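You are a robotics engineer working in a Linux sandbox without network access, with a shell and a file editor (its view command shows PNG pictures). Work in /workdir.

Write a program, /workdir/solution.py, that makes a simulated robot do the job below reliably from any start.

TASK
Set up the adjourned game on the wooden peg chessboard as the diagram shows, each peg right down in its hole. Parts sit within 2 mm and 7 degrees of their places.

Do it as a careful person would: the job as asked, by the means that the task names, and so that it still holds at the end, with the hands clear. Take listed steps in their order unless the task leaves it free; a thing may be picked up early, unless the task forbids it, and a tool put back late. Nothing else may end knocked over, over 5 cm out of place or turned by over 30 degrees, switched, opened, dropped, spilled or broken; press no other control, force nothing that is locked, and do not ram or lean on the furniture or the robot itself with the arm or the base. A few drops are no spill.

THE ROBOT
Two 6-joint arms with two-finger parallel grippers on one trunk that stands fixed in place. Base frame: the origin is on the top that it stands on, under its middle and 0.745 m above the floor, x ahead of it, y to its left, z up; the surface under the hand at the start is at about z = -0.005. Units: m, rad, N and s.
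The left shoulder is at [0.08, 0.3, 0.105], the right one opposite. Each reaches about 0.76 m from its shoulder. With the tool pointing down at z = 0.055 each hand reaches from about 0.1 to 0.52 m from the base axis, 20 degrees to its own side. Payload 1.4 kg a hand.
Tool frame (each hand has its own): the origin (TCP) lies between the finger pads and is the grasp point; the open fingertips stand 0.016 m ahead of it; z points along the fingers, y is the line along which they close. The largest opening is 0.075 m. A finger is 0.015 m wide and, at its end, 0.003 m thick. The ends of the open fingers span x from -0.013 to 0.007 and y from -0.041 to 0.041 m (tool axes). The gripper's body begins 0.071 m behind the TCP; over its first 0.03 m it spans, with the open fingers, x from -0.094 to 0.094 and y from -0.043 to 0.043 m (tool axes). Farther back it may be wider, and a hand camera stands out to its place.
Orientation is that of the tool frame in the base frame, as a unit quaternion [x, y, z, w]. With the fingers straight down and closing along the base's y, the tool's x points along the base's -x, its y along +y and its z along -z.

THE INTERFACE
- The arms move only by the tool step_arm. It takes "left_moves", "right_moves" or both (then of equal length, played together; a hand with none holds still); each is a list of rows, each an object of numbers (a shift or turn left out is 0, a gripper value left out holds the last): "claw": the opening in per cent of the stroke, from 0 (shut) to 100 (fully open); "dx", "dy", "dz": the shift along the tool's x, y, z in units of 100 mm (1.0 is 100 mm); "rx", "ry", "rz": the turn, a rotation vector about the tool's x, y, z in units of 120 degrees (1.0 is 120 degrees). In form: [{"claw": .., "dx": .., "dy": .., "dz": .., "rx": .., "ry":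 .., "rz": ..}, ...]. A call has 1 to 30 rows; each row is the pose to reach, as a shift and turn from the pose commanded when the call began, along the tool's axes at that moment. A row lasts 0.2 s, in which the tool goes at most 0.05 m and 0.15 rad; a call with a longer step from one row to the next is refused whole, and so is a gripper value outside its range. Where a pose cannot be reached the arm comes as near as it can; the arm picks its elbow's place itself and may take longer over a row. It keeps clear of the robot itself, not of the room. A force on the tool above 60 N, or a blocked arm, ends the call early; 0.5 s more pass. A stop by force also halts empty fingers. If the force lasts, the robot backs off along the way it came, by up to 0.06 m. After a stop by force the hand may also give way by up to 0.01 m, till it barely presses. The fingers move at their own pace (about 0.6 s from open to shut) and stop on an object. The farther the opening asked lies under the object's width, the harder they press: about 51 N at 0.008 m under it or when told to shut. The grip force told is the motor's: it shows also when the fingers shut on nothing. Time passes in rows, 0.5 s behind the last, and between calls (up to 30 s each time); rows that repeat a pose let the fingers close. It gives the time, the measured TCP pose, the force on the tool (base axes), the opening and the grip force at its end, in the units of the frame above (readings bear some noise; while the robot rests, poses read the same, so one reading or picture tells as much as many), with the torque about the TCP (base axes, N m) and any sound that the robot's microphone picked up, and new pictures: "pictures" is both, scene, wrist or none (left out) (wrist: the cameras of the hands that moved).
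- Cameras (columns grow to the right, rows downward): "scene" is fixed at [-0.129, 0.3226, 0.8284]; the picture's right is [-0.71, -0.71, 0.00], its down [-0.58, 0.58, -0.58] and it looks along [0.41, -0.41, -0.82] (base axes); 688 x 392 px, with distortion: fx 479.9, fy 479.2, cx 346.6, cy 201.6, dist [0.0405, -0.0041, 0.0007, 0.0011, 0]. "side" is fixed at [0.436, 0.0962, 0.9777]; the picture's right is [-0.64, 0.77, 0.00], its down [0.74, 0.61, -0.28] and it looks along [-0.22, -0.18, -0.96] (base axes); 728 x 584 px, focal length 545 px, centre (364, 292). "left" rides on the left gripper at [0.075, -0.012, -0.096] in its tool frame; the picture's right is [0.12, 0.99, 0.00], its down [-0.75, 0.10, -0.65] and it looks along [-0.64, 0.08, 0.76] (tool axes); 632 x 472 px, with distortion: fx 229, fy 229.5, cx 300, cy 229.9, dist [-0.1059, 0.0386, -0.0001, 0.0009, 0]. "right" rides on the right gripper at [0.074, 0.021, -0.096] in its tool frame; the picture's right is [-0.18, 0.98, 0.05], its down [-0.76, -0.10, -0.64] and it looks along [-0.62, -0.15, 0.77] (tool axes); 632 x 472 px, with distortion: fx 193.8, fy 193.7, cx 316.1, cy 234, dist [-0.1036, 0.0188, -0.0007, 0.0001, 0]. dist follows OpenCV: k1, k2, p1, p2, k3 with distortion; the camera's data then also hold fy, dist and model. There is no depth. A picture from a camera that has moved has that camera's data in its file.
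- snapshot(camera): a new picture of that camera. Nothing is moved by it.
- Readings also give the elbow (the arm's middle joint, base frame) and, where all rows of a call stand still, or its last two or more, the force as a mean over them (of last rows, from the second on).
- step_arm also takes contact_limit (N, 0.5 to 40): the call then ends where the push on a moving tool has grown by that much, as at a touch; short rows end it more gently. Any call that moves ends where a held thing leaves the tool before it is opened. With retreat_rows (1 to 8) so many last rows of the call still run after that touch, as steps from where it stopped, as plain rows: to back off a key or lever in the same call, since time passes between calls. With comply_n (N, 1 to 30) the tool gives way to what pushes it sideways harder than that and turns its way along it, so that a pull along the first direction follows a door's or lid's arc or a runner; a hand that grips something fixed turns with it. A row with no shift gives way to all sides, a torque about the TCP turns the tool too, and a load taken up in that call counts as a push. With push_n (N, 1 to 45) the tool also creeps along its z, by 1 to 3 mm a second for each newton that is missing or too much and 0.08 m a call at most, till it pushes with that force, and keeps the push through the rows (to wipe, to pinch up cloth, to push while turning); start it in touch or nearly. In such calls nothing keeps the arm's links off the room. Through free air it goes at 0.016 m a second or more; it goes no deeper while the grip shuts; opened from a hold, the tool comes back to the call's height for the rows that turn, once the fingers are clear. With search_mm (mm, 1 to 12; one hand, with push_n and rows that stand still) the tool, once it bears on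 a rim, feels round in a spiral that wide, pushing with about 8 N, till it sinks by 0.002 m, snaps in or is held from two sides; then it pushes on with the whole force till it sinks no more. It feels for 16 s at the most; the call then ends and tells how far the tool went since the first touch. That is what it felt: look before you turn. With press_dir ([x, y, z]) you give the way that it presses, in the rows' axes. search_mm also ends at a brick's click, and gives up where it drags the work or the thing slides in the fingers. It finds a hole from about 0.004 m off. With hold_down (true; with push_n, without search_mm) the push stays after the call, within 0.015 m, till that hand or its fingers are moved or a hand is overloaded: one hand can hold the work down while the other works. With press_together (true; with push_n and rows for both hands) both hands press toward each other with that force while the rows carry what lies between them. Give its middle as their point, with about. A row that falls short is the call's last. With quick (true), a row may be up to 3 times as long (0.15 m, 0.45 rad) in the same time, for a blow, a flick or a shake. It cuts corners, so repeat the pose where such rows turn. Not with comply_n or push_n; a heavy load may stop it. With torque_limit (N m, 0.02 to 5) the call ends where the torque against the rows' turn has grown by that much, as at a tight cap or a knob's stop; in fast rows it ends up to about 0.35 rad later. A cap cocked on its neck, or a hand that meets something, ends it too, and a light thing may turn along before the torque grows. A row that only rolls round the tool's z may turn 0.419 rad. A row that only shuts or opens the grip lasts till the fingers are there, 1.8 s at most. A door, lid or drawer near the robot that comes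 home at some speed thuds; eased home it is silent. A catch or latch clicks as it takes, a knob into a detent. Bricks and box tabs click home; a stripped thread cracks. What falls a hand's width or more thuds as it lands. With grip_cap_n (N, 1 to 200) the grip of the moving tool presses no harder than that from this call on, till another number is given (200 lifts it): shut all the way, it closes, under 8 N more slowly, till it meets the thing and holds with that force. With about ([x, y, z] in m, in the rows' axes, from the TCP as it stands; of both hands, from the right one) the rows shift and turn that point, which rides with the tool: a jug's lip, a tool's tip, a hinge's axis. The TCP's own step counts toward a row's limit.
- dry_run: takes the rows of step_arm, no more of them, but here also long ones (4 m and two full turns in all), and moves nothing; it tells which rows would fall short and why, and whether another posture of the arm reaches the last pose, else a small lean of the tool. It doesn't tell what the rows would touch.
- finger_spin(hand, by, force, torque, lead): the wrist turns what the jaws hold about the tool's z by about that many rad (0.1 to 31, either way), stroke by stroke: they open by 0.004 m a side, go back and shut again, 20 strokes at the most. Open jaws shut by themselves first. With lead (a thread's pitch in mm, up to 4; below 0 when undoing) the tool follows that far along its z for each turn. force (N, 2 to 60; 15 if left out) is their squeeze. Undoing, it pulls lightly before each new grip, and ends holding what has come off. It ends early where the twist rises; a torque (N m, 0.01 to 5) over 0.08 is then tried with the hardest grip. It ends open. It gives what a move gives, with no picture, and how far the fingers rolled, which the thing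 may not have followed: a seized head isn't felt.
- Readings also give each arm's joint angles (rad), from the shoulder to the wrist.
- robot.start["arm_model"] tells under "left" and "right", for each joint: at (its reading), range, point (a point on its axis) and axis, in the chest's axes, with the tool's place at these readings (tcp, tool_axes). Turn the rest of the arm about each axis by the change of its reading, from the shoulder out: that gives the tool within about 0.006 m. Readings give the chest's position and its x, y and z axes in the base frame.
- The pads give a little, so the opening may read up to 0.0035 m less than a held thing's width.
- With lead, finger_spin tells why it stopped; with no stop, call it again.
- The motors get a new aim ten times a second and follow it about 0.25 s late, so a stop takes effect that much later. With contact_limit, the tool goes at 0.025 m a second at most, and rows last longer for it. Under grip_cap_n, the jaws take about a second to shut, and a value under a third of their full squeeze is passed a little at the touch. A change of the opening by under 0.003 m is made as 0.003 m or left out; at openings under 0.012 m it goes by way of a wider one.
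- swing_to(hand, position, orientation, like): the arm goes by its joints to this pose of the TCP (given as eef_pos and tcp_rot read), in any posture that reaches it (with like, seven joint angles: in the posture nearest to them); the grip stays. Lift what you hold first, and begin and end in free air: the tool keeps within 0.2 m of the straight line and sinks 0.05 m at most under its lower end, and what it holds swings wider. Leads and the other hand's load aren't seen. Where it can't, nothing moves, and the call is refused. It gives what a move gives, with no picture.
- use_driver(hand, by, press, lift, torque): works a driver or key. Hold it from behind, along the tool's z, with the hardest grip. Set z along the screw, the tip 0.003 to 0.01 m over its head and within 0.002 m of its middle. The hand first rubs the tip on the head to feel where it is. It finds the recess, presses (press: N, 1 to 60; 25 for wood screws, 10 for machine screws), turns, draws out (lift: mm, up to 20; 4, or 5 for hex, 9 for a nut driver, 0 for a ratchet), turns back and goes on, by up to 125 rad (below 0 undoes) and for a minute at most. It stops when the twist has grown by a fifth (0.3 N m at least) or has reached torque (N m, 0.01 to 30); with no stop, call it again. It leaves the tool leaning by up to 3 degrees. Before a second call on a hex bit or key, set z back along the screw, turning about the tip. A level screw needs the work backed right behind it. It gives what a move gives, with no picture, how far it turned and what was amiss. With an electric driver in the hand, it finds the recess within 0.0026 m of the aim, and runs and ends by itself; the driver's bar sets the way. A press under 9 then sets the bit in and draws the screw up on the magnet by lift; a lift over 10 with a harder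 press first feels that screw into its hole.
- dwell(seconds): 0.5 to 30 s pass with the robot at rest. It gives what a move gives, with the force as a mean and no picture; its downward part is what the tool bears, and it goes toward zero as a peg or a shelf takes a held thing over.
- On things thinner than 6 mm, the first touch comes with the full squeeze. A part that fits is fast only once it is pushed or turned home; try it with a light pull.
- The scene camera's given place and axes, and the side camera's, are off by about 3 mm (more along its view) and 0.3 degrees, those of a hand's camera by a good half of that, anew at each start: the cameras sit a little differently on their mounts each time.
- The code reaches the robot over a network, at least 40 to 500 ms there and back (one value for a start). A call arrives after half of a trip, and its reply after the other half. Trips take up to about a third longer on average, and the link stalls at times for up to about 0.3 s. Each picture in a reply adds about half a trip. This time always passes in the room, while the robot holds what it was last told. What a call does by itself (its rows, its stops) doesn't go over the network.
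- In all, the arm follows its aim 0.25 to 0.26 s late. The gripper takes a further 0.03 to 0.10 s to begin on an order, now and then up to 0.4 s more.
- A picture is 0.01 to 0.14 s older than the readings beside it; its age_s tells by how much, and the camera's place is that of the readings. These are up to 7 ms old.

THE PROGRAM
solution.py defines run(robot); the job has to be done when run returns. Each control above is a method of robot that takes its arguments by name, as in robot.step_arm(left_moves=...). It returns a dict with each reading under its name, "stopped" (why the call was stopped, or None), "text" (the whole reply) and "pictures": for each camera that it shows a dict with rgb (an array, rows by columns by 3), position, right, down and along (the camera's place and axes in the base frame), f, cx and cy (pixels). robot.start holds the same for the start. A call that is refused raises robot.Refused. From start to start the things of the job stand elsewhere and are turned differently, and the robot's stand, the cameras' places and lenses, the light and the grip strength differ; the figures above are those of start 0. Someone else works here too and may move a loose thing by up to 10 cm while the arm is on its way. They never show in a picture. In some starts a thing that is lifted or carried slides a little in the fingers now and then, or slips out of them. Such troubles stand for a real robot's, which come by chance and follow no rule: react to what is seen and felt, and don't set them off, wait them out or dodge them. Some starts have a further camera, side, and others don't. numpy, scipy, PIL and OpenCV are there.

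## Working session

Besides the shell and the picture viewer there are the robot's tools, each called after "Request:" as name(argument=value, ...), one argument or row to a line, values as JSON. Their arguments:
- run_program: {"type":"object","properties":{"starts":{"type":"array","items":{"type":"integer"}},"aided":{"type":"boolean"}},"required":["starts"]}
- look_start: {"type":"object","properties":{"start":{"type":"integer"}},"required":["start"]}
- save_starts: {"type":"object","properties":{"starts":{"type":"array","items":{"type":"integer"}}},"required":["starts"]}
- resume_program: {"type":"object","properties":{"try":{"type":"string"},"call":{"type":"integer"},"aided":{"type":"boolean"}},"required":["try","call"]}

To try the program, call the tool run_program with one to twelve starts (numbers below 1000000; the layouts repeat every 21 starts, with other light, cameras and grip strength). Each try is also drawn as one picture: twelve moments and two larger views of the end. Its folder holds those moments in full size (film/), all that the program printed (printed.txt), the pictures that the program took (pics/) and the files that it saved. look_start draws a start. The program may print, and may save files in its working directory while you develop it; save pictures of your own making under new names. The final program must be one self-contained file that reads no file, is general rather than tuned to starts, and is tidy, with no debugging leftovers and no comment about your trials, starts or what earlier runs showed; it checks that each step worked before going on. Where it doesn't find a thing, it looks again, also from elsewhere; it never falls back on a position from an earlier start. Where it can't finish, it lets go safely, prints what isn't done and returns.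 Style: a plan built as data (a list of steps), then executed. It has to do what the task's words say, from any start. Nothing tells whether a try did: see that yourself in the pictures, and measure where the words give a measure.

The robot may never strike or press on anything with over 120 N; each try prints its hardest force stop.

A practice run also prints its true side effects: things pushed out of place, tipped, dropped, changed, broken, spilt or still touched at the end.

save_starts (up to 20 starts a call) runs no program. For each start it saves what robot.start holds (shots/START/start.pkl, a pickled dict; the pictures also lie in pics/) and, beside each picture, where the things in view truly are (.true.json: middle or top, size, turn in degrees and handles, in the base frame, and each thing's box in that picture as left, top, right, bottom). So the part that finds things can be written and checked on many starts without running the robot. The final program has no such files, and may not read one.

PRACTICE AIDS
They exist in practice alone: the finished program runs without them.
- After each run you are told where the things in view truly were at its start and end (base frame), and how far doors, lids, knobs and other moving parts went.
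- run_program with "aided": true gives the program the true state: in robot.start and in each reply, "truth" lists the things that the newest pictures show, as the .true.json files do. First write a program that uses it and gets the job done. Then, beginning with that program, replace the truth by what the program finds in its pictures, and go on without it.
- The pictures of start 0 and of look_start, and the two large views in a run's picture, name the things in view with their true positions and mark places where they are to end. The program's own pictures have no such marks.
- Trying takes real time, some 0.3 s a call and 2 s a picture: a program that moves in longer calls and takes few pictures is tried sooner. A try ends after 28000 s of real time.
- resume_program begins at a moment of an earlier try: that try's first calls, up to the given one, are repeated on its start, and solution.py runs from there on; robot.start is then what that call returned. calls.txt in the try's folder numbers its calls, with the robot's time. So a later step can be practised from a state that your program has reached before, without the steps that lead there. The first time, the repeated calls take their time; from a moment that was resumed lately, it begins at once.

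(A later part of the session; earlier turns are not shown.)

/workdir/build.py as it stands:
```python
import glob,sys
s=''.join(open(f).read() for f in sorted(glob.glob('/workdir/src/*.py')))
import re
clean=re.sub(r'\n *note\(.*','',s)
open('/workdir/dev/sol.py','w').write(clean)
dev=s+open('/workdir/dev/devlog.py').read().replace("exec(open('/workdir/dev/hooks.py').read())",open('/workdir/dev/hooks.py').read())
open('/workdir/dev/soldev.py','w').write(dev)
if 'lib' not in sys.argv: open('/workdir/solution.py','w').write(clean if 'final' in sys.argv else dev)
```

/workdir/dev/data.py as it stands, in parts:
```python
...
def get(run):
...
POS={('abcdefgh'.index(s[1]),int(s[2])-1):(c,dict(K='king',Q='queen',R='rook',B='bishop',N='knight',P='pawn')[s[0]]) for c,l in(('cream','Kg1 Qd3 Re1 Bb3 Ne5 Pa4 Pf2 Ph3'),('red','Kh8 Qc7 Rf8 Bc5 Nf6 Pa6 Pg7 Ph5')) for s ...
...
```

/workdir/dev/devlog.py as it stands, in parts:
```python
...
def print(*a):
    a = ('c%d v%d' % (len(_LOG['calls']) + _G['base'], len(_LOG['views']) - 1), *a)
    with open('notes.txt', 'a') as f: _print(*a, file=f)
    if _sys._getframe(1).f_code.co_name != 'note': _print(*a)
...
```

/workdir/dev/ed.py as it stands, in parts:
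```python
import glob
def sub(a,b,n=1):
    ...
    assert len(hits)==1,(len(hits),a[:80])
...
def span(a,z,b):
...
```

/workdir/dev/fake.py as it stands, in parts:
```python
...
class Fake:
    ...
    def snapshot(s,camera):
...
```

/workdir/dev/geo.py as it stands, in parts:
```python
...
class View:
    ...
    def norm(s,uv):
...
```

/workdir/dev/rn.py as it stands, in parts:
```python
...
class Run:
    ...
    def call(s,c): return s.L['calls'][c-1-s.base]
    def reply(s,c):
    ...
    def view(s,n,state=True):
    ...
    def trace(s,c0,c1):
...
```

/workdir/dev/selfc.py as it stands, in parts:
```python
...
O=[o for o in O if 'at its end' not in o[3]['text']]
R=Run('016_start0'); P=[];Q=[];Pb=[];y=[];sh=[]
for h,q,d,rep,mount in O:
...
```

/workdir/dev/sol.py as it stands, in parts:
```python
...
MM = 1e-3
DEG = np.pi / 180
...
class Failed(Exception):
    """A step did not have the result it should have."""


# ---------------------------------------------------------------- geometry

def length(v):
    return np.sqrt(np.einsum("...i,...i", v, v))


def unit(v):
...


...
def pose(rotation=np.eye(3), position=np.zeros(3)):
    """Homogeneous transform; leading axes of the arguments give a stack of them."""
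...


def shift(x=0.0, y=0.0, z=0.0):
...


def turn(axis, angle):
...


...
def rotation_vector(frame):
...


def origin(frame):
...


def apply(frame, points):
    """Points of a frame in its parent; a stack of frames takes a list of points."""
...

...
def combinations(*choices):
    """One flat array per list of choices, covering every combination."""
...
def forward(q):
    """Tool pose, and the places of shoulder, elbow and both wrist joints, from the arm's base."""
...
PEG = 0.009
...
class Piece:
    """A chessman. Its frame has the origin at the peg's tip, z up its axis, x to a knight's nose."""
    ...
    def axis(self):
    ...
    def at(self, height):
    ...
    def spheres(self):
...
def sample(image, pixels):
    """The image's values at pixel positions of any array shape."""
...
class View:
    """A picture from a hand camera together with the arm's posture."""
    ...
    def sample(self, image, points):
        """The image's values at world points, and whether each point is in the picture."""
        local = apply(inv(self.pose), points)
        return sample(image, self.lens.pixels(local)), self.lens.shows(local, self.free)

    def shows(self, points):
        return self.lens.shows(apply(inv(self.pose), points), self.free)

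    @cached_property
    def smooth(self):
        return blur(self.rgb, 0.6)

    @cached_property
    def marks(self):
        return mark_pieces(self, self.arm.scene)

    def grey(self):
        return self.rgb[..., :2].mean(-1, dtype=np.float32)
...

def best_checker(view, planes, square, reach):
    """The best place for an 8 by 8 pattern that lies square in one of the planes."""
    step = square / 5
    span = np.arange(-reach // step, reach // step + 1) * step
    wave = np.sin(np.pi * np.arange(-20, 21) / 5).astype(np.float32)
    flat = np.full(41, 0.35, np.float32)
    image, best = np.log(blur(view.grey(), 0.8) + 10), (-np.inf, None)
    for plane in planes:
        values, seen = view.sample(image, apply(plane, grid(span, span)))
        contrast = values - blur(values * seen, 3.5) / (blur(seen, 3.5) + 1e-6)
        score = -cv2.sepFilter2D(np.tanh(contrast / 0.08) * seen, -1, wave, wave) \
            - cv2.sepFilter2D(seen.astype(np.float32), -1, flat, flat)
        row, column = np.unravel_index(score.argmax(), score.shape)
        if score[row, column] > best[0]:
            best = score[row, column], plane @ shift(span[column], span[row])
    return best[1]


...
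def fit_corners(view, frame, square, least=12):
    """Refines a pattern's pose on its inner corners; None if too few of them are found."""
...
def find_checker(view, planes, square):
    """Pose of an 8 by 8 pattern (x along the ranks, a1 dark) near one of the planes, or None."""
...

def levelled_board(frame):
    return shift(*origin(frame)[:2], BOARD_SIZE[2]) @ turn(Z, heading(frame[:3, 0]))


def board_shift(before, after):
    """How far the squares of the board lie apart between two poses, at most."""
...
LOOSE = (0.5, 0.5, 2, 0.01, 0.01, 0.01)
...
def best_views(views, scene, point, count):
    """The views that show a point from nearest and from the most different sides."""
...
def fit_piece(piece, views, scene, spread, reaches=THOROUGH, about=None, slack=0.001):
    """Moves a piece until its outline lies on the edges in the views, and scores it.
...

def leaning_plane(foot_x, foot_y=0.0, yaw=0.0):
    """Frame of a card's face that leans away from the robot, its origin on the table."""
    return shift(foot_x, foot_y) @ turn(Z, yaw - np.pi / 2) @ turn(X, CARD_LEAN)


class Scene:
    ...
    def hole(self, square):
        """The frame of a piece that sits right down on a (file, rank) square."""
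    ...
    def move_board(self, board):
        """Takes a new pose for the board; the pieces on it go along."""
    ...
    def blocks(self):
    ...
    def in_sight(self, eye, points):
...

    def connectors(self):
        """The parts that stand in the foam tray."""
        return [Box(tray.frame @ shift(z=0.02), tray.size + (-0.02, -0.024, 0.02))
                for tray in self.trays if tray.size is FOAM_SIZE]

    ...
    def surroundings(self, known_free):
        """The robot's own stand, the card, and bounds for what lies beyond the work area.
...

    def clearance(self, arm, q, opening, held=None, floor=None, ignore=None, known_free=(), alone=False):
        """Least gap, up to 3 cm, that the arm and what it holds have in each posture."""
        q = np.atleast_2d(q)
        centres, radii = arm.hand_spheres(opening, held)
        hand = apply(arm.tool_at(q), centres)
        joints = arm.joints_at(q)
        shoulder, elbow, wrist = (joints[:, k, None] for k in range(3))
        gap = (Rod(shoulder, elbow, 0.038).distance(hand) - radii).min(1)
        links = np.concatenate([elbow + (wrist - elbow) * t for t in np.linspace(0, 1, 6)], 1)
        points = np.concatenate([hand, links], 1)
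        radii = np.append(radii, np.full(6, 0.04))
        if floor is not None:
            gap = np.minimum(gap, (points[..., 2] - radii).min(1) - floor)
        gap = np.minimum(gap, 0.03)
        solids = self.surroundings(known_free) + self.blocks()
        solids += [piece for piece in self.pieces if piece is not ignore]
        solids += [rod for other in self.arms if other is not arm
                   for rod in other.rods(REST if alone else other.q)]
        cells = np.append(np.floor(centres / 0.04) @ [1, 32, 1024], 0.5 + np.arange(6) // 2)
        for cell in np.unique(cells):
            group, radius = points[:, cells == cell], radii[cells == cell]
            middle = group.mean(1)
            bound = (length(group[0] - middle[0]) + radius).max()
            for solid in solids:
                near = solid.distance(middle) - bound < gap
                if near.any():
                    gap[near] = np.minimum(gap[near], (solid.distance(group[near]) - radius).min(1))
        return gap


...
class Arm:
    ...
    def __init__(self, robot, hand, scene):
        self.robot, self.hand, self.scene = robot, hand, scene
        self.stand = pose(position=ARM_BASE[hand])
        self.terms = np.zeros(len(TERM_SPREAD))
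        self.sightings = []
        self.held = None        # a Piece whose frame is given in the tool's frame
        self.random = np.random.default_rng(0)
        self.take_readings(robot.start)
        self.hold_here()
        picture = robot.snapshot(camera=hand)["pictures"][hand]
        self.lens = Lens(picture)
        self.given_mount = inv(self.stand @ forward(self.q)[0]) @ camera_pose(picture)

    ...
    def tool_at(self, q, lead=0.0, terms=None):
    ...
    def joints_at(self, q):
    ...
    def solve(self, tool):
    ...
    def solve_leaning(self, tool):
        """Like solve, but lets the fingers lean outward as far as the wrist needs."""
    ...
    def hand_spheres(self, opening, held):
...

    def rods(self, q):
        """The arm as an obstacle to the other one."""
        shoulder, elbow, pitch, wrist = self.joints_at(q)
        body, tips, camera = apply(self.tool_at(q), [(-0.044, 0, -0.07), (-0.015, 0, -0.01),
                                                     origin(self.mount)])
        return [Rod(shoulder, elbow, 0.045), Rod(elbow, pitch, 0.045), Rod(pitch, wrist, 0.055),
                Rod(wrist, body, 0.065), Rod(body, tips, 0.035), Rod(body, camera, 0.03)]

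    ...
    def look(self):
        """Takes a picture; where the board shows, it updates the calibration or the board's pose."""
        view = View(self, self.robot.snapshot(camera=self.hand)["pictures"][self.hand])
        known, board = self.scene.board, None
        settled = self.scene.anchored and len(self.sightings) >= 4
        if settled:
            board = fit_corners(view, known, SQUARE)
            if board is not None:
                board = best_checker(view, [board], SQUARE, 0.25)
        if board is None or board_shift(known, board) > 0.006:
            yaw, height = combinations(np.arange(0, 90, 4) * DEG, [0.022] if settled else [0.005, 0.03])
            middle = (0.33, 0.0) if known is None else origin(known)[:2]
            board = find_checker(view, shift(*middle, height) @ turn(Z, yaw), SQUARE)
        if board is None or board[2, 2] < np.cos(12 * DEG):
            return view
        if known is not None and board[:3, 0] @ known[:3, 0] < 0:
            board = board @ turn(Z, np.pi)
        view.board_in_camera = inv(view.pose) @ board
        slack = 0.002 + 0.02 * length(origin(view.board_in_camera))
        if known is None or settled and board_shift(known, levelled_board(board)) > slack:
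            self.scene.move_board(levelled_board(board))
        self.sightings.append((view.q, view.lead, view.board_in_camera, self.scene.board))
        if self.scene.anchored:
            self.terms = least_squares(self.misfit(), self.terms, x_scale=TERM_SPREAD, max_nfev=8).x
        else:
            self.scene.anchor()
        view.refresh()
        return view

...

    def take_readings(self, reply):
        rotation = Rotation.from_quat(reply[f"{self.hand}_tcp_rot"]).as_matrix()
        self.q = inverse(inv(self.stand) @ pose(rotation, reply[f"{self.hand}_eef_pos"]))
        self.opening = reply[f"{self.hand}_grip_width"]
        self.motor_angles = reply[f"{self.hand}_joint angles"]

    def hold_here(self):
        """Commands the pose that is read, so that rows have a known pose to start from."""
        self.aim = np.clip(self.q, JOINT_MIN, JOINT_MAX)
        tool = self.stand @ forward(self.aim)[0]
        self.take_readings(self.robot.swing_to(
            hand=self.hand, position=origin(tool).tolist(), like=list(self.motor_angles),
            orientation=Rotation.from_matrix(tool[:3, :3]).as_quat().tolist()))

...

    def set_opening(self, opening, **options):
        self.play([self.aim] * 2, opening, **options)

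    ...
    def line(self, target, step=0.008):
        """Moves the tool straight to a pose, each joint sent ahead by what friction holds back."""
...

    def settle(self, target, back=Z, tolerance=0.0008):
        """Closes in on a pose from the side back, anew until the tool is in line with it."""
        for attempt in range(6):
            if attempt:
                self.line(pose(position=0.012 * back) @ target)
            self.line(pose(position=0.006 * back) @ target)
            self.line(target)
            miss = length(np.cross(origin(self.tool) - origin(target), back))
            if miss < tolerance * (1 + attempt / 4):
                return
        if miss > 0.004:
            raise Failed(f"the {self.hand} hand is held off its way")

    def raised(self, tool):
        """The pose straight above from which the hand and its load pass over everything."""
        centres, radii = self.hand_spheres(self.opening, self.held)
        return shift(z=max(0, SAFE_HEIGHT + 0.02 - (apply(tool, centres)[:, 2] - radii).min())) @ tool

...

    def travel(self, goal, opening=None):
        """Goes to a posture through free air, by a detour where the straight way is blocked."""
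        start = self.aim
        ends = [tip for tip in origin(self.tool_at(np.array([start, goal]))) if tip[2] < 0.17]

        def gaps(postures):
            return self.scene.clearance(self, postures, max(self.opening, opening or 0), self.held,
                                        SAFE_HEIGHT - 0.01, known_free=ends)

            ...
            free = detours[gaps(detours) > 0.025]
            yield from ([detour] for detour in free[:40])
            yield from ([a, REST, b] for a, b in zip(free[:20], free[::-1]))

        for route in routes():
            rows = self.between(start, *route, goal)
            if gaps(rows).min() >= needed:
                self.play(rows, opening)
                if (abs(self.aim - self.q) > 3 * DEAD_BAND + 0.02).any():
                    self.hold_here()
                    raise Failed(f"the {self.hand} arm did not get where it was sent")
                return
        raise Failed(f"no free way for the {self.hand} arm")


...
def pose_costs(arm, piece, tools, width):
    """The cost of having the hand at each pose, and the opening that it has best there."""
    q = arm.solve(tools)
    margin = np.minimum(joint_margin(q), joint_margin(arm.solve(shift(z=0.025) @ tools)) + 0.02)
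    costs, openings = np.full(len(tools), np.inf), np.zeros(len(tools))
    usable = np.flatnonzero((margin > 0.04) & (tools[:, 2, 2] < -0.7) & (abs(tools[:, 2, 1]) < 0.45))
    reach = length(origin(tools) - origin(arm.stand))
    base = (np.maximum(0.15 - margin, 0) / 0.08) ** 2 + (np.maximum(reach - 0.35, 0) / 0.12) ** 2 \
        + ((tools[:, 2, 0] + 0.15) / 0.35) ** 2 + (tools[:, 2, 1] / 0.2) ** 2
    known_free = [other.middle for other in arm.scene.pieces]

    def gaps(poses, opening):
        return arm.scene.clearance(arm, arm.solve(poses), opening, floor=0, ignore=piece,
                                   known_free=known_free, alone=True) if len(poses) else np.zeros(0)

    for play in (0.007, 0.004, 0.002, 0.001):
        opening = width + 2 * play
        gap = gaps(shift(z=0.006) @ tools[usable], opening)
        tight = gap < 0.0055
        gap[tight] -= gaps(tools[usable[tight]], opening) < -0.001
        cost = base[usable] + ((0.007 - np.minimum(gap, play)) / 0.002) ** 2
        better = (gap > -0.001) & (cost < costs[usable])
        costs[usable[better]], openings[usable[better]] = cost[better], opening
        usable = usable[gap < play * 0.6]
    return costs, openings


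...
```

```bash
cd /workdir/dev; python - <<'E'
from rn import *
R=Run('016_start11'); R.trace(801,805); print(R.call(804)[2]['text'][:700]); print([R.call(c)[2]['right_grip_force'] for c in range(801,806)])
for n in range(170,200):
    T=[t for t in R.call(R.L['views'][n]['call'])[2].get('truth') if 'red peg king' in t['name']]
    if T and (n==170 or n>173): print(n,T[0]['centre'],T[0]['tilt'])
    if T and n>173: break
E
cd ..; grep -h "robot\]" runs/016*/notes.txt | cut -c1-100 | head -5; grep -h " held " runs/016*/notes.txt | grep dtip | awk '{print}' | sed 's/.*score/ /' | python -c "
import sys,re,numpy as np
A=np.array([[float(x) for x in re.findall(r'-?\d+\.\d*',l)[:5]] for l in sys.stdin]); d=np.linalg.norm(A[:,1:4],axis=1); print(len(A)); print(np.sort(d).round(0).astype(int)); print(np.sort(A[:,0]))"; ls runs/010*/; cat runs/010_start11/printed.txt | tail -5 | cut -c1-200
```

```text
801 step_ r 2 p [ 421 -208   17] q [ 27  43 173  82 -18 -91] lag [  3  10  14 -17  -4  -1] F [1 0 1] w13 
802 step_ r 3 p [ 420 -209   35] q [ 27  41 168  89 -18 -91] lag [  2 -18 -10  12  -3  -2] F [ 0  0 -1] w13 
803 step_ r 7 p [ 419 -211  109] q [ 26  36 145 117 -18 -91] lag [ -4 -12 -22  19  -4   8] F [ 0  0 -1] w13 
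804 step_ r 14 p [ 203 -359  111] q [ -37  -53  225  133  -24 -162] lag [0 0 0 0 0 0] F [2 0 0] w0 stopped in row 14 (right hand): the held
805 step_ r 1 p [ 204 -358  111] q [ -37  -53  225  133  -24 -162] lag [-3 -1  0  0  0  1] F [0 1 0] w0 
time_s: 1560.8
left_eef_pos: [0.2437, 0.301, 0.1987]
left_tcp_rot: [-0.003, 0.996, 0.005, 0.092]
left_force: [0.5, -0.1, -0.4]
left_torque: [0.01, -0.02, 0.03]
left_grip_width: 0.0746
left_grip_force: 0.1
left_joint angles: [0.0, -0.288, 0.0, 1.756, 1.487, 1.58, 0.005]
left_elbow: [0.0049, 0.2999, 0.358]
right_eef_pos: [0.2127, -0.356, 0.1099]
right_tcp_rot: [0.836, 0.534, -0.07, 0.106]
right_force: [1.5, 0.2, 0.5]
right_torque: [-0.01, -0.04, -0.01]
right_grip_width: 0.0
right_grip_force: 0.3
right_joint angles: [-0.374, -0.531, 0.0, 2.255, 1.325, 1.81, 1.621]
right_elbow: [-0.046, -0.259, 0.3328]
right joints allow a turn about the tool's z of: [0.349, -4.189]
chest position: [-0.0, 0.0, 0
[36.9, 36.6, 36.6, 0.3, 0.5]
170 [0.436, -0.206, 0.002] 94
174 [0.25, -0.321, 0.002] 94
118
[ 0  0  0  0  0  0  0  0  0  1  1  1  1  1  1  1  1  1  1  1  1  1  1  1
  1  1  1  1  1  1  1  1  1  1  1  1  1  1  1  1  1  1  1  1  1  1  1  1
  1  2  2  2  2  2  2  2  2  2  2  2  2  2  2  2  2  2  2  2  2  2  2  3
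  3  3  3  3  3  3  3  3  4  4  4  4  4  4  4  5  5  5  6  7  8  8 14 16
 18 19 20 21 22 23 24 30 31 31 31 33 36 37 39 39 44 44 53 55 63 63]
[0.05 0.1  0.17 0.17 0.2  0.22 0.23 0.31 0.32 0.33 0.33 0.33 0.34 0.35
 0.35 0.38 0.41 0.41 0.44 0.44 0.45 0.45 0.46 0.46 0.47 0.48 0.48 0.49
 0.49 0.5  0.5  0.5  0.51 0.51 0.51 0.51 0.51 0.51 0.52 0.52 0.52 0.53
 0.53 0.53 0.53 0.53 0.53 0.54 0.54 0.54 0.54 0.54 0.56 0.56 0.56 0.57
 0.57 0.57 0.57 0.57 0.58 0.58 0.58 0.58 0.59 0.6  0.6  0.61 0.61 0.61
 0.61 0.62 0.62 0.62 0.63 0.63 0.63 0.64 0.64 0.64 0.64 0.64 0.64 0.64
 0.65 0.65 0.65 0.65 0.65 0.65 0.65 0.65 0.65 0.65 0.66 0.67 0.67 0.67
 0.67 0.67 0.67 0.67 0.68 0.68 0.69 0.69 0.7  0.7  0.71 0.71 0.71 0.71
 0.73 0.73 0.75 0.76 0.76 0.77]
calls.txt
film
film.png
log.pkl
pics
printed.txt
solution.py
right_elbow: [0.0148, -0.347, 0.355]
right joints allow a turn about the tool's z of: [2.793, -1.396]
chest position: [-0.0, 0.0, 0.1048]
chest axes: [[1.0, 0.0, 0.0], [0.0, 1.0, 0.0], [0.0, 0.0, 1.0]]
(0.0, 44.0)
```

```bash
cd /workdir && grep -h hover runs/016*/notes.txt | grep -c False; grep -h hover runs/016*/notes.txt | grep -c True; cd dev && python - <<'E'
from ed import *
# ---- board tracking
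sub('''def best_checker(view, planes, square, reach):
    """The best place for an 8 by 8 pattern that lies square in one of the planes."""''','''def best_checker(view, planes, square, reach, head_start=0):
    """The best place for an 8 by 8 pattern that lies square in one of the planes.

    A plane's own origin is ahead by head_start, where a square that matches counts about 7.
    """''')
sub('''        row, column = np.unravel_index(score.argmax(), score.shape)
        if score[row, column] > best[0]:''','''        score[np.ix_(span == 0, span == 0)] += head_start
        row, column = np.unravel_index(score.argmax(), score.shape)
        if score[row, column] > best[0]:''')
sub('''def levelled_board(frame):''','''def sight_board(view, known, trusted):
    """The board's pose as the view shows it, or None. A trusted pose is tried first."""
    if trusted:
        board = fit_corners(view, known, SQUARE)
        if board is not None:
            board = best_checker(view, [board], SQUARE, 0.25, head_start=25)
            if board_shift(known, levelled_board(board)) < 0.004 + 0.01 * view.range_to(board):
                return board
    yaw, height = combinations(np.arange(0, 90, 4) * DEG, [0.022] if trusted else [0.005, 0.03])
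    middle = (0.33, 0.0) if known is None else origin(known)[:2]
    board = find_checker(view, shift(*middle, height) @ turn(Z, yaw), SQUARE)
    if board is None or board[2, 2] < np.cos(12 * DEG):
        return None
    if trusted and view.pose[2, 3] - board[2, 3] < 0.6 * view.range_to(board):
        return None         # too flat a sight to tell where the squares end
    return board @ turn(Z, np.pi * (known is not None and board[:3, 0] @ known[:3, 0] < 0))


def levelled_board(frame):''')
sub('''    @cached_property
    def smooth(self):''','''    def range_to(self, frame):
        return length(origin(frame) - origin(self.pose))

    @cached_property
    def smooth(self):''')
span('''        view = View(self, self.robot.snapshot(camera=self.hand)["pictures"][self.hand])''','''        self.sightings.append(''','''        view = View(self, self.call("snapshot", camera=self.hand)["pictures"][self.hand])
        known, trusted = self.scene.board, self.scene.anchored and len(self.sightings) >= 4
        board = sight_board(view, known, trusted)
        if board is None:
            return view
        view.board_in_camera = inv(view.pose) @ board
        slack = 0.004 + 0.01 * view.range_to(board)
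        if known is None or trusted and board_shift(known, levelled_board(board)) > slack:
            self.scene.move_board(levelled_board(board))
''')
# ---- arm motion
sub('''        self.random = np.random.default_rng(0)
        self.take_readings(robot.start)
        self.hold_here()
        picture = robot.snapshot(camera=hand)["pictures"][hand]''','''        self.barred = []        # postures at which a try has failed
        self.random = np.random.default_rng(0)
        self.take_readings(robot.start)
        self.send_to(self.q)
        picture = self.call("snapshot", camera=hand)["pictures"][hand]''')
span('''    def take_readings(self, reply):''','''    def take_readings''' if 0 else '''        rotation = Rotation.from_quat(reply''','''    def call(self, control, **arguments):
        try:
            return getattr(self.robot, control)(**arguments)
        except self.robot.Refused as refusal:
            raise Failed(f"{control} was refused: {refusal}") from refusal

    def take_readings(self, reply):
''')
span('''    def hold_here(self):''','''    def set_opening(''','''    def send_to(self, q):
        """Commands a nearby posture outright, so that rows have a known pose to start from."""
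        q = np.clip(q, JOINT_MIN, JOINT_MAX)
        tool = self.stand @ forward(q)[0]
        self.finish(q, self.call("swing_to", hand=self.hand, position=origin(tool).tolist(),
                                 orientation=Rotation.from_matrix(tool[:3, :3]).as_quat().tolist(),
                                 like=list(self.motor_angles)))

    def finish(self, aim, reply):
        self.take_readings(reply)
        self.aim = self.q if reply["stopped"] else aim
        if reply["stopped"]:
            raise Failed(reply["stopped"])

    def rows(self, postures, opening=None):
        steps = inv(forward(self.aim)[0]) @ forward(postures)[0]
        values = np.hstack([origin(steps) / 0.1, rotation_vector(steps) / (120 * DEG)])
        rows = [dict(zip(("dx", "dy", "dz", "rx", "ry", "rz"), row)) for row in values.tolist()]
        if opening is not None:
            rows[0]["claw"] = float(100 * opening / STROKE)
        return {f"{self.hand}_moves": rows}

    def play(self, postures, opening=None, **options):
        """Goes through the postures, one row each."""
        postures = np.clip(postures, JOINT_MIN, JOINT_MAX)
        for batch in np.array_split(postures, -(-len(postures) // 30)):
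            self.finish(batch[-1], self.call("step_arm", **self.rows(batch, opening), **options))

''')
span('''    def settle(self, target''','''    def raised(self''','''    def settle(self, target, tolerance, back=Z):
        """Closes in on a pose from the side back, anew until the tool is in line with it.

        tolerance holds along the tool's x and y, and for stopping short.
        """
        aim = target
        for attempt in range(6):
            for distance in [0.012] * (attempt > 0) + [0.006, 0]:
                self.line(pose(position=distance * back) @ aim)
            miss = origin(self.tool) - origin(target)
            short = miss @ back
            miss -= short * back
            share = length(np.append(miss @ target[:3, :2], max(short, 0)) / tolerance)
            if share < 1 + attempt / 4:
                return
            aim = pose(position=-0.35 * miss - np.clip(short, 0, 0.002) * back) @ aim
        if length(miss) > 0.004 or short > 0.004:
            raise Failed(f"the {self.hand} hand is held off its way")

''')
sub('''    def travel(self, goal, opening=None):''','''    def go_above(self, tool, opening=None):
        """Goes over a pose and makes sure that the controller will let the hand down to it."""
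        self.barred.append(self.solve(tool))
        self.travel(self.solve_leaning(self.raised(tool)), opening)
        way = np.linspace(self.aim, self.solve(shift(z=-0.008) @ tool), 5)[1:]
        if "fall short" in self.call("dry_run", **self.rows(way))["text"]:
            raise OutOfReach(f"the {self.hand} hand would come too near the robot")
        self.barred.pop()

    def travel(self, goal, opening=None):''')
span('''                if (abs(self.aim - self.q) > 3 * DEAD_BAND''',None,'''                self.send_to(goal)
                if (abs(self.aim - self.q) > 3 * DEAD_BAND + 0.02).any():
                    self.send_to(self.q)
                    raise Failed(f"the {self.hand} arm did not get where it was sent")
                return
        raise OutOfReach(f"no free way for the {self.hand} arm")
''')
sub('''    """A step did not have the result it should have."""
''','''    """A step did not have the result it should have."""


class OutOfReach(Failed):
    """A step was given up before it touched anything."""
''')
# ---- clearance split
span('''    def clearance(self, arm, q''',None,'''    def clearance(self, arm, q, opening, held=None, floor=0, ignore=None, known_free=(), alone=False):
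        """The arm's least gap to anything in each posture; if alone, with the other arm at rest."""
        solids = self.surroundings(known_free) + self.blocks() + [Box(shift(z=floor), (4, 4, 1))]
        solids += [piece for piece in self.pieces if piece is not ignore]
        solids += [rod for other in self.arms if other is not arm
                   for rod in other.rods(REST if alone else other.q)]
        return arm.gaps(q, opening, held, solids)
''')
sub('''    def rods(self, q):''','''    def gaps(self, q, opening, held, solids):
        """Least gap, up to 3 cm, from forearm, hand and load to the solids and the upper arm."""
        q = np.reshape(q, (-1, 6))
        centres, radii = self.hand_spheres(opening, held)
        hand = apply(self.tool_at(q), centres)
        shoulder, elbow, wrist, _ = np.moveaxis(self.joints_at(q)[:, None], 2, 0)
        gap = (Rod(shoulder, elbow, 0.038).distance(hand) - radii).min(1, initial=0.03)
        points = np.concatenate([hand, *np.linspace(elbow, wrist, 6)], 1)
        radii = np.append(radii, np.full(6, 0.04))
        cells = np.append(np.floor(centres / 0.04) @ [1, 32, 1024], 0.5 + np.arange(6) // 2)
        for cell in np.unique(cells) if len(q) else ():
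            group, radius = points[:, cells == cell], radii[cells == cell]
            middle = group.mean(1)
            bound = (length(group[0] - middle[0]) + radius).max()
            for solid in solids:
                near = solid.distance(middle) - bound < gap
                if near.any():
                    gap[near] = np.minimum(gap[near], (solid.distance(group[near]) - radius).min(1))
        return gap

    def rods(self, q):''')
sub('''

def leaning_plane(''','''# About the zone round the robot that its controller keeps the hands out of.
KEEP_CLEAR = [Rod(-0.03 * Z, 0.006 * Z, 0.069), POLE[1]] + [solid for base in ARM_BASE.values() for solid in (
    Box(shift(*base[:2], 0.058), (0.078, 0.236, 0.1)), Rod(base, base + (0.01, 0, 0.105), 0.05))]


def leaning_plane(''')
sub('''    known_free = [other.middle for other in arm.scene.pieces]

    def gaps(poses, opening):
        return arm.scene.clearance(arm, arm.solve(poses), opening, floor=0, ignore=piece,
                                   known_free=known_free, alone=True) if len(poses) else np.zeros(0)
''','''    base[usable] += ((0.03 - arm.gaps(q[usable], width + 0.01, None, KEEP_CLEAR)) / 0.009) ** 2
    for posture in arm.barred:
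        base += 12 * np.exp(-(length(q - posture) / 0.35) ** 2
                            - (length(origin(tools) - origin(arm.tool_at(posture))) / 0.03) ** 2)
    known_free = [other.middle for other in arm.scene.pieces]

    def gaps(poses, opening):
        return arm.scene.clearance(arm, arm.solve(poses), opening, ignore=piece,
                                   known_free=known_free, alone=True)
''')
# ---- occlusion by other pieces
sub('''    def connectors(self):''','''    def before_other_piece(self, eye, points, piece):
        """Whether points of a piece are in one line of sight with any other piece."""
        others = [other.spheres() for other in self.pieces if 0.002 < other.distance(piece.middle) < 0.09]
        if not others:
            return np.zeros(len(points), bool)
        centres, radii = (np.concatenate(column) for column in zip(*others))
        along = unit(points - eye) @ (centres - eye).T
        return (length(centres - eye) ** 2 - along ** 2 < radii ** 2).any(1)

    def connectors(self):''')
E
```

```text
6
60
```

```bash
cd /workdir
grep -n "def go_above\|def send_to\|def gaps\|def sight_board\|KEEP_CLEAR\|before_other_piece\|hold_here\|class OutOfReach" src/*.py | cut -c1-120
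```

```text
src/10_geometry.py:29:class OutOfReach(Failed):
src/30_view.py:172:def sight_board(view, known, trusted):
src/50_scene.py:10:KEEP_CLEAR = [Rod(-0.03 * Z, 0.006 * Z, 0.069), POLE[1]] + [solid for base in ARM_BASE.values() for s
src/50_scene.py:87:    def before_other_piece(self, eye, points, piece):
src/60_arm.py:68:    def gaps(self, q, opening, held, solids):
src/60_arm.py:158:    def send_to(self, q):
src/60_arm.py:239:    def go_above(self, tool, opening=None):
src/60_arm.py:253:        def gaps(postures):
src/75_planning.py:45:    base[usable] += ((0.03 - arm.gaps(q[usable], width + 0.01, None, KEEP_CLEAR)) / 0.009) ** 2
src/75_planning.py:51:    def gaps(poses, opening):
```

```bash
cd /workdir/dev && python - <<'E'
from ed import *
sub('''            seen = (sample(view.free, pixels + normals) > 0) \\
                & scene.in_sight(origin(view.pose), apply(frame, points))''','''            sight = origin(view.pose), apply(frame, points)
            seen = (sample(view.free, pixels + normals) > 0) & scene.in_sight(*sight) \\
                & ~scene.overlapped(*sight, piece)''')
sub("def before_other_piece(","def overlapped(")
E
python ../build.py lib; cat > a.py <<'E'
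from rn import *
for run,last,skip in (('016_start11',598,[(3,2)]),('016_start0',865,[(3,2),(5,7),(2,4),(7,4),(5,5)])):
    R=Run(run); sc=R.sc
    for n0 in range(last-41,last-40):
        V=[R.view(n) for n in range(n0,n0+6)]
    print([ (v.n,v.tag[:3],v.board_in_camera is not None) for v in V],R.L['views'][n0-1]['tag'])
    P={sq:Piece(*w,sc.hole(sq)) for sq,w in POS.items()}
    for sq,p in P.items():
        out=[]
        near=best_views(V,sc,p.at(PEG),6)
        for occ in (0,1):
            sc.pieces=[q for s,q in P.items() if s not in skip]*occ
            for spread in (LOOSE,(0.05,0.05,2,.002,.002,.004))[:1+occ]:
                s=max((fit_piece(replace(p,frame=p.frame@turn(Z,r*DEG)),near,sc,spread) for r in range(0,360,60 if p.kind=='knight' else 360)),key=lambda p:p.score)
                out.append('%.2f %s t%.0f'%(s.score,(origin(s.frame)-origin(p.frame))/MM,np.degrees(np.arccos(min(1,s.axis[2])))))
        print('X'*(sq in skip),p,len(near),' | '.join(out))
E
python a.py
```

```text
[(557, 'put', True), (558, 'sur', True), (559, 'sur', True), (560, 'sur', True), (561, 'sur', True), (562, 'sur', True)] put_down
 cream king 6 0.50 [-1.3 -0.8  1.3] t0 | 0.50 [-1.3 -0.8  1.3] t0 | 0.51 [-1.3 -0.8  1.3] t0
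X cream queen 6 0.10 [ 4.6  3.8 -0.6] t10 | 0.10 [ 4.3  3.8 -1.7] t9 | 0.08 [ 1.5  2.7 -1.2] t4
 cream rook 6 0.50 [-0.8 -0.5  1.6] t1 | 0.51 [-0.8 -0.5  1.7] t1 | 0.52 [-0.8 -0.5  1.6] t1
 cream bishop 5 0.51 [-0.7  0.1  1.1] t1 | 0.54 [-0.7  0.   1.2] t1 | 0.55 [-0.6  0.1  1.1] t1
 cream knight 4 0.48 [ 0.2 -1.7 -0.5] t2 | 0.47 [ 0.2 -0.8  1.2] t6 | 0.46 [ 0.  -0.8  1. ] t5
 cream pawn 4 0.46 [-0.9 -0.5  1. ] t1 | 0.50 [-0.4  0.1  1.6] t3 | 0.50 [-0.6 -0.2  1.4] t1
 cream pawn 6 0.52 [-0.9 -0.3  1.5] t1 | 0.53 [-0.9 -0.3  1.5] t1 | 0.53 [-0.9 -0.3  1.5] t1
 cream pawn 6 0.40 [-0.4 -1.2  2. ] t2 | 0.40 [-0.3 -1.2  1.9] t3 | 0.40 [-0.5 -1.   1.8] t2
 red king 6 0.64 [-1.9 -0.8 -0.8] t1 | 0.66 [-1.9 -0.8 -0.8] t1 | 0.65 [-1.6 -0.8 -0.8] t1
 red queen 4 0.61 [-0.4 -0.6 -0.5] t0 | 0.63 [-0.6 -0.8 -0.6] t0 | 0.62 [-0.5 -0.8 -0.6] t0
 red rook 4 0.57 [-1.3 -1.  -0.4] t0 | 0.62 [-1.3 -1.1 -0.4] t0 | 0.63 [-1.3 -0.9 -0.7] t0
 red bishop 5 0.62 [-1.  -1.6 -0.6] t1 | 0.64 [-1.  -1.6 -0.5] t1 | 0.64 [-0.9 -1.5 -0.6] t0
 red knight 6 0.42 [-0.7 -1.2 -0.9] t2 | 0.46 [-0.7 -1.3 -0.8] t2 | 0.46 [-0.6 -1.1 -0.8] t1
 red pawn 5 0.70 [-1.  -0.3  0.4] t1 | 0.70 [-1.  -0.3  0.4] t1 | 0.70 [-0.9 -0.3  0.3] t1
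 red pawn 6 0.55 [-0.8 -1.2  0.1] t1 | 0.56 [-0.8 -1.3  0.1] t1 | 0.56 [-0.7 -1.2  0.1] t1
 red pawn 6 0.61 [-0.5 -0.7  0.2] t1 | 0.61 [-0.4 -0.8  0.1] t2 | 0.61 [-0.5 -0.7  0.1] t1
[(824, 'put', True), (825, 'put', True), (826, 'sur', True), (827, 'sur', True), (828, 'sur', True), (829, 'sur', True)] swing
 cream king 6 0.41 [-0.2  0.1 -0.1] t1 | 0.42 [-0.1  0.1  0. ] t1 | 0.42 [-0.2  0.2 -0. ] t1
X cream queen 5 0.11 [-4.2 -3.9  1.7] t8 | 0.10 [-4.1 -3.9  1.7] t8 | 0.10 [-1.4 -1.4  1. ] t4
 cream rook 5 0.43 [-0.3 -0.9 -0.4] t1 | 0.50 [-0.4 -0.9 -0.4] t1 | 0.49 [-0.3 -0.8 -0.3] t1
 cream bishop 6 0.46 [ 0.3 -0.8 -1.2] t1 | 0.46 [ 0.2 -0.7 -1.1] t1 | 0.45 [ 0.1 -0.7 -1.1] t1
 cream knight 5 0.58 [ 0.1 -1.  -1.6] t1 | 0.58 [ 0.1 -1.  -1.6] t1 | 0.58 [ 0.2 -0.9 -1.5] t1
 cream pawn 4 0.45 [ 0.7 -0.2  0.5] t2 | 0.47 [ 0.8 -0.3  0.5] t2 | 0.47 [ 0.6 -0.3  0.5] t2
 cream pawn 6 0.54 [-0.3 -0.7  0.3] t1 | 0.62 [-0.5 -0.7  0.3] t1 | 0.63 [-0.4 -0.6  0.3] t1
 cream pawn 6 0.50 [ 0.4 -1.3  0.9] t2 | 0.50 [ 0.4 -1.3  0.9] t2 | 0.50 [ 0.2 -1.   0.9] t1
 red king 5 0.63 [ 0.1 -0.7 -1. ] t0 | 0.64 [ 0.2 -0.7 -1. ] t0 | 0.65 [ 0.1 -0.7 -0.9] t0
 red queen 5 0.68 [ 0.1 -1.  -1.3] t1 | 0.68 [ 0.1 -1.  -1.3] t1 | 0.68 [ 0.1 -0.9 -1.3] t1
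X red rook 5 0.08 [-3.7 -1.9  0.2] t4 | 0.08 [-3.8 -2.5  0. ] t5 | 0.06 [-2.8 -0.2  0.3] t1
X red bishop 6 0.09 [-6.8  4.3 -0.7] t22 | 0.07 [-3.5  3.2 -1.3] t7 | 0.04 [-1.6  0.1  0.3] t1
X red knight 5 0.08 [-3.3 -0.7 -0.3] t3 | 0.09 [-3.2 -0.8 -0.3] t3 | 0.07 [-1.6 -0.6  0.2] t0
 red pawn 3 0.65 [0.9 0.  0.2] t2 | 0.65 [0.9 0.  0.2] t2 | 0.64 [0.8 0.1 0.2] t2
 red pawn 5 0.61 [ 0.2 -1.4 -0.7] t1 | 0.68 [ 0.2 -1.5 -0.7] t1 | 0.67 [ 0.  -1.2 -0.7] t1
X red pawn 6 0.52 [ 1.2 -1.4  1.4] t8 | 0.52 [ 1.2 -1.4  1.4] t8 | 0.49 [ 0.8 -0.7  1.4] t5
```

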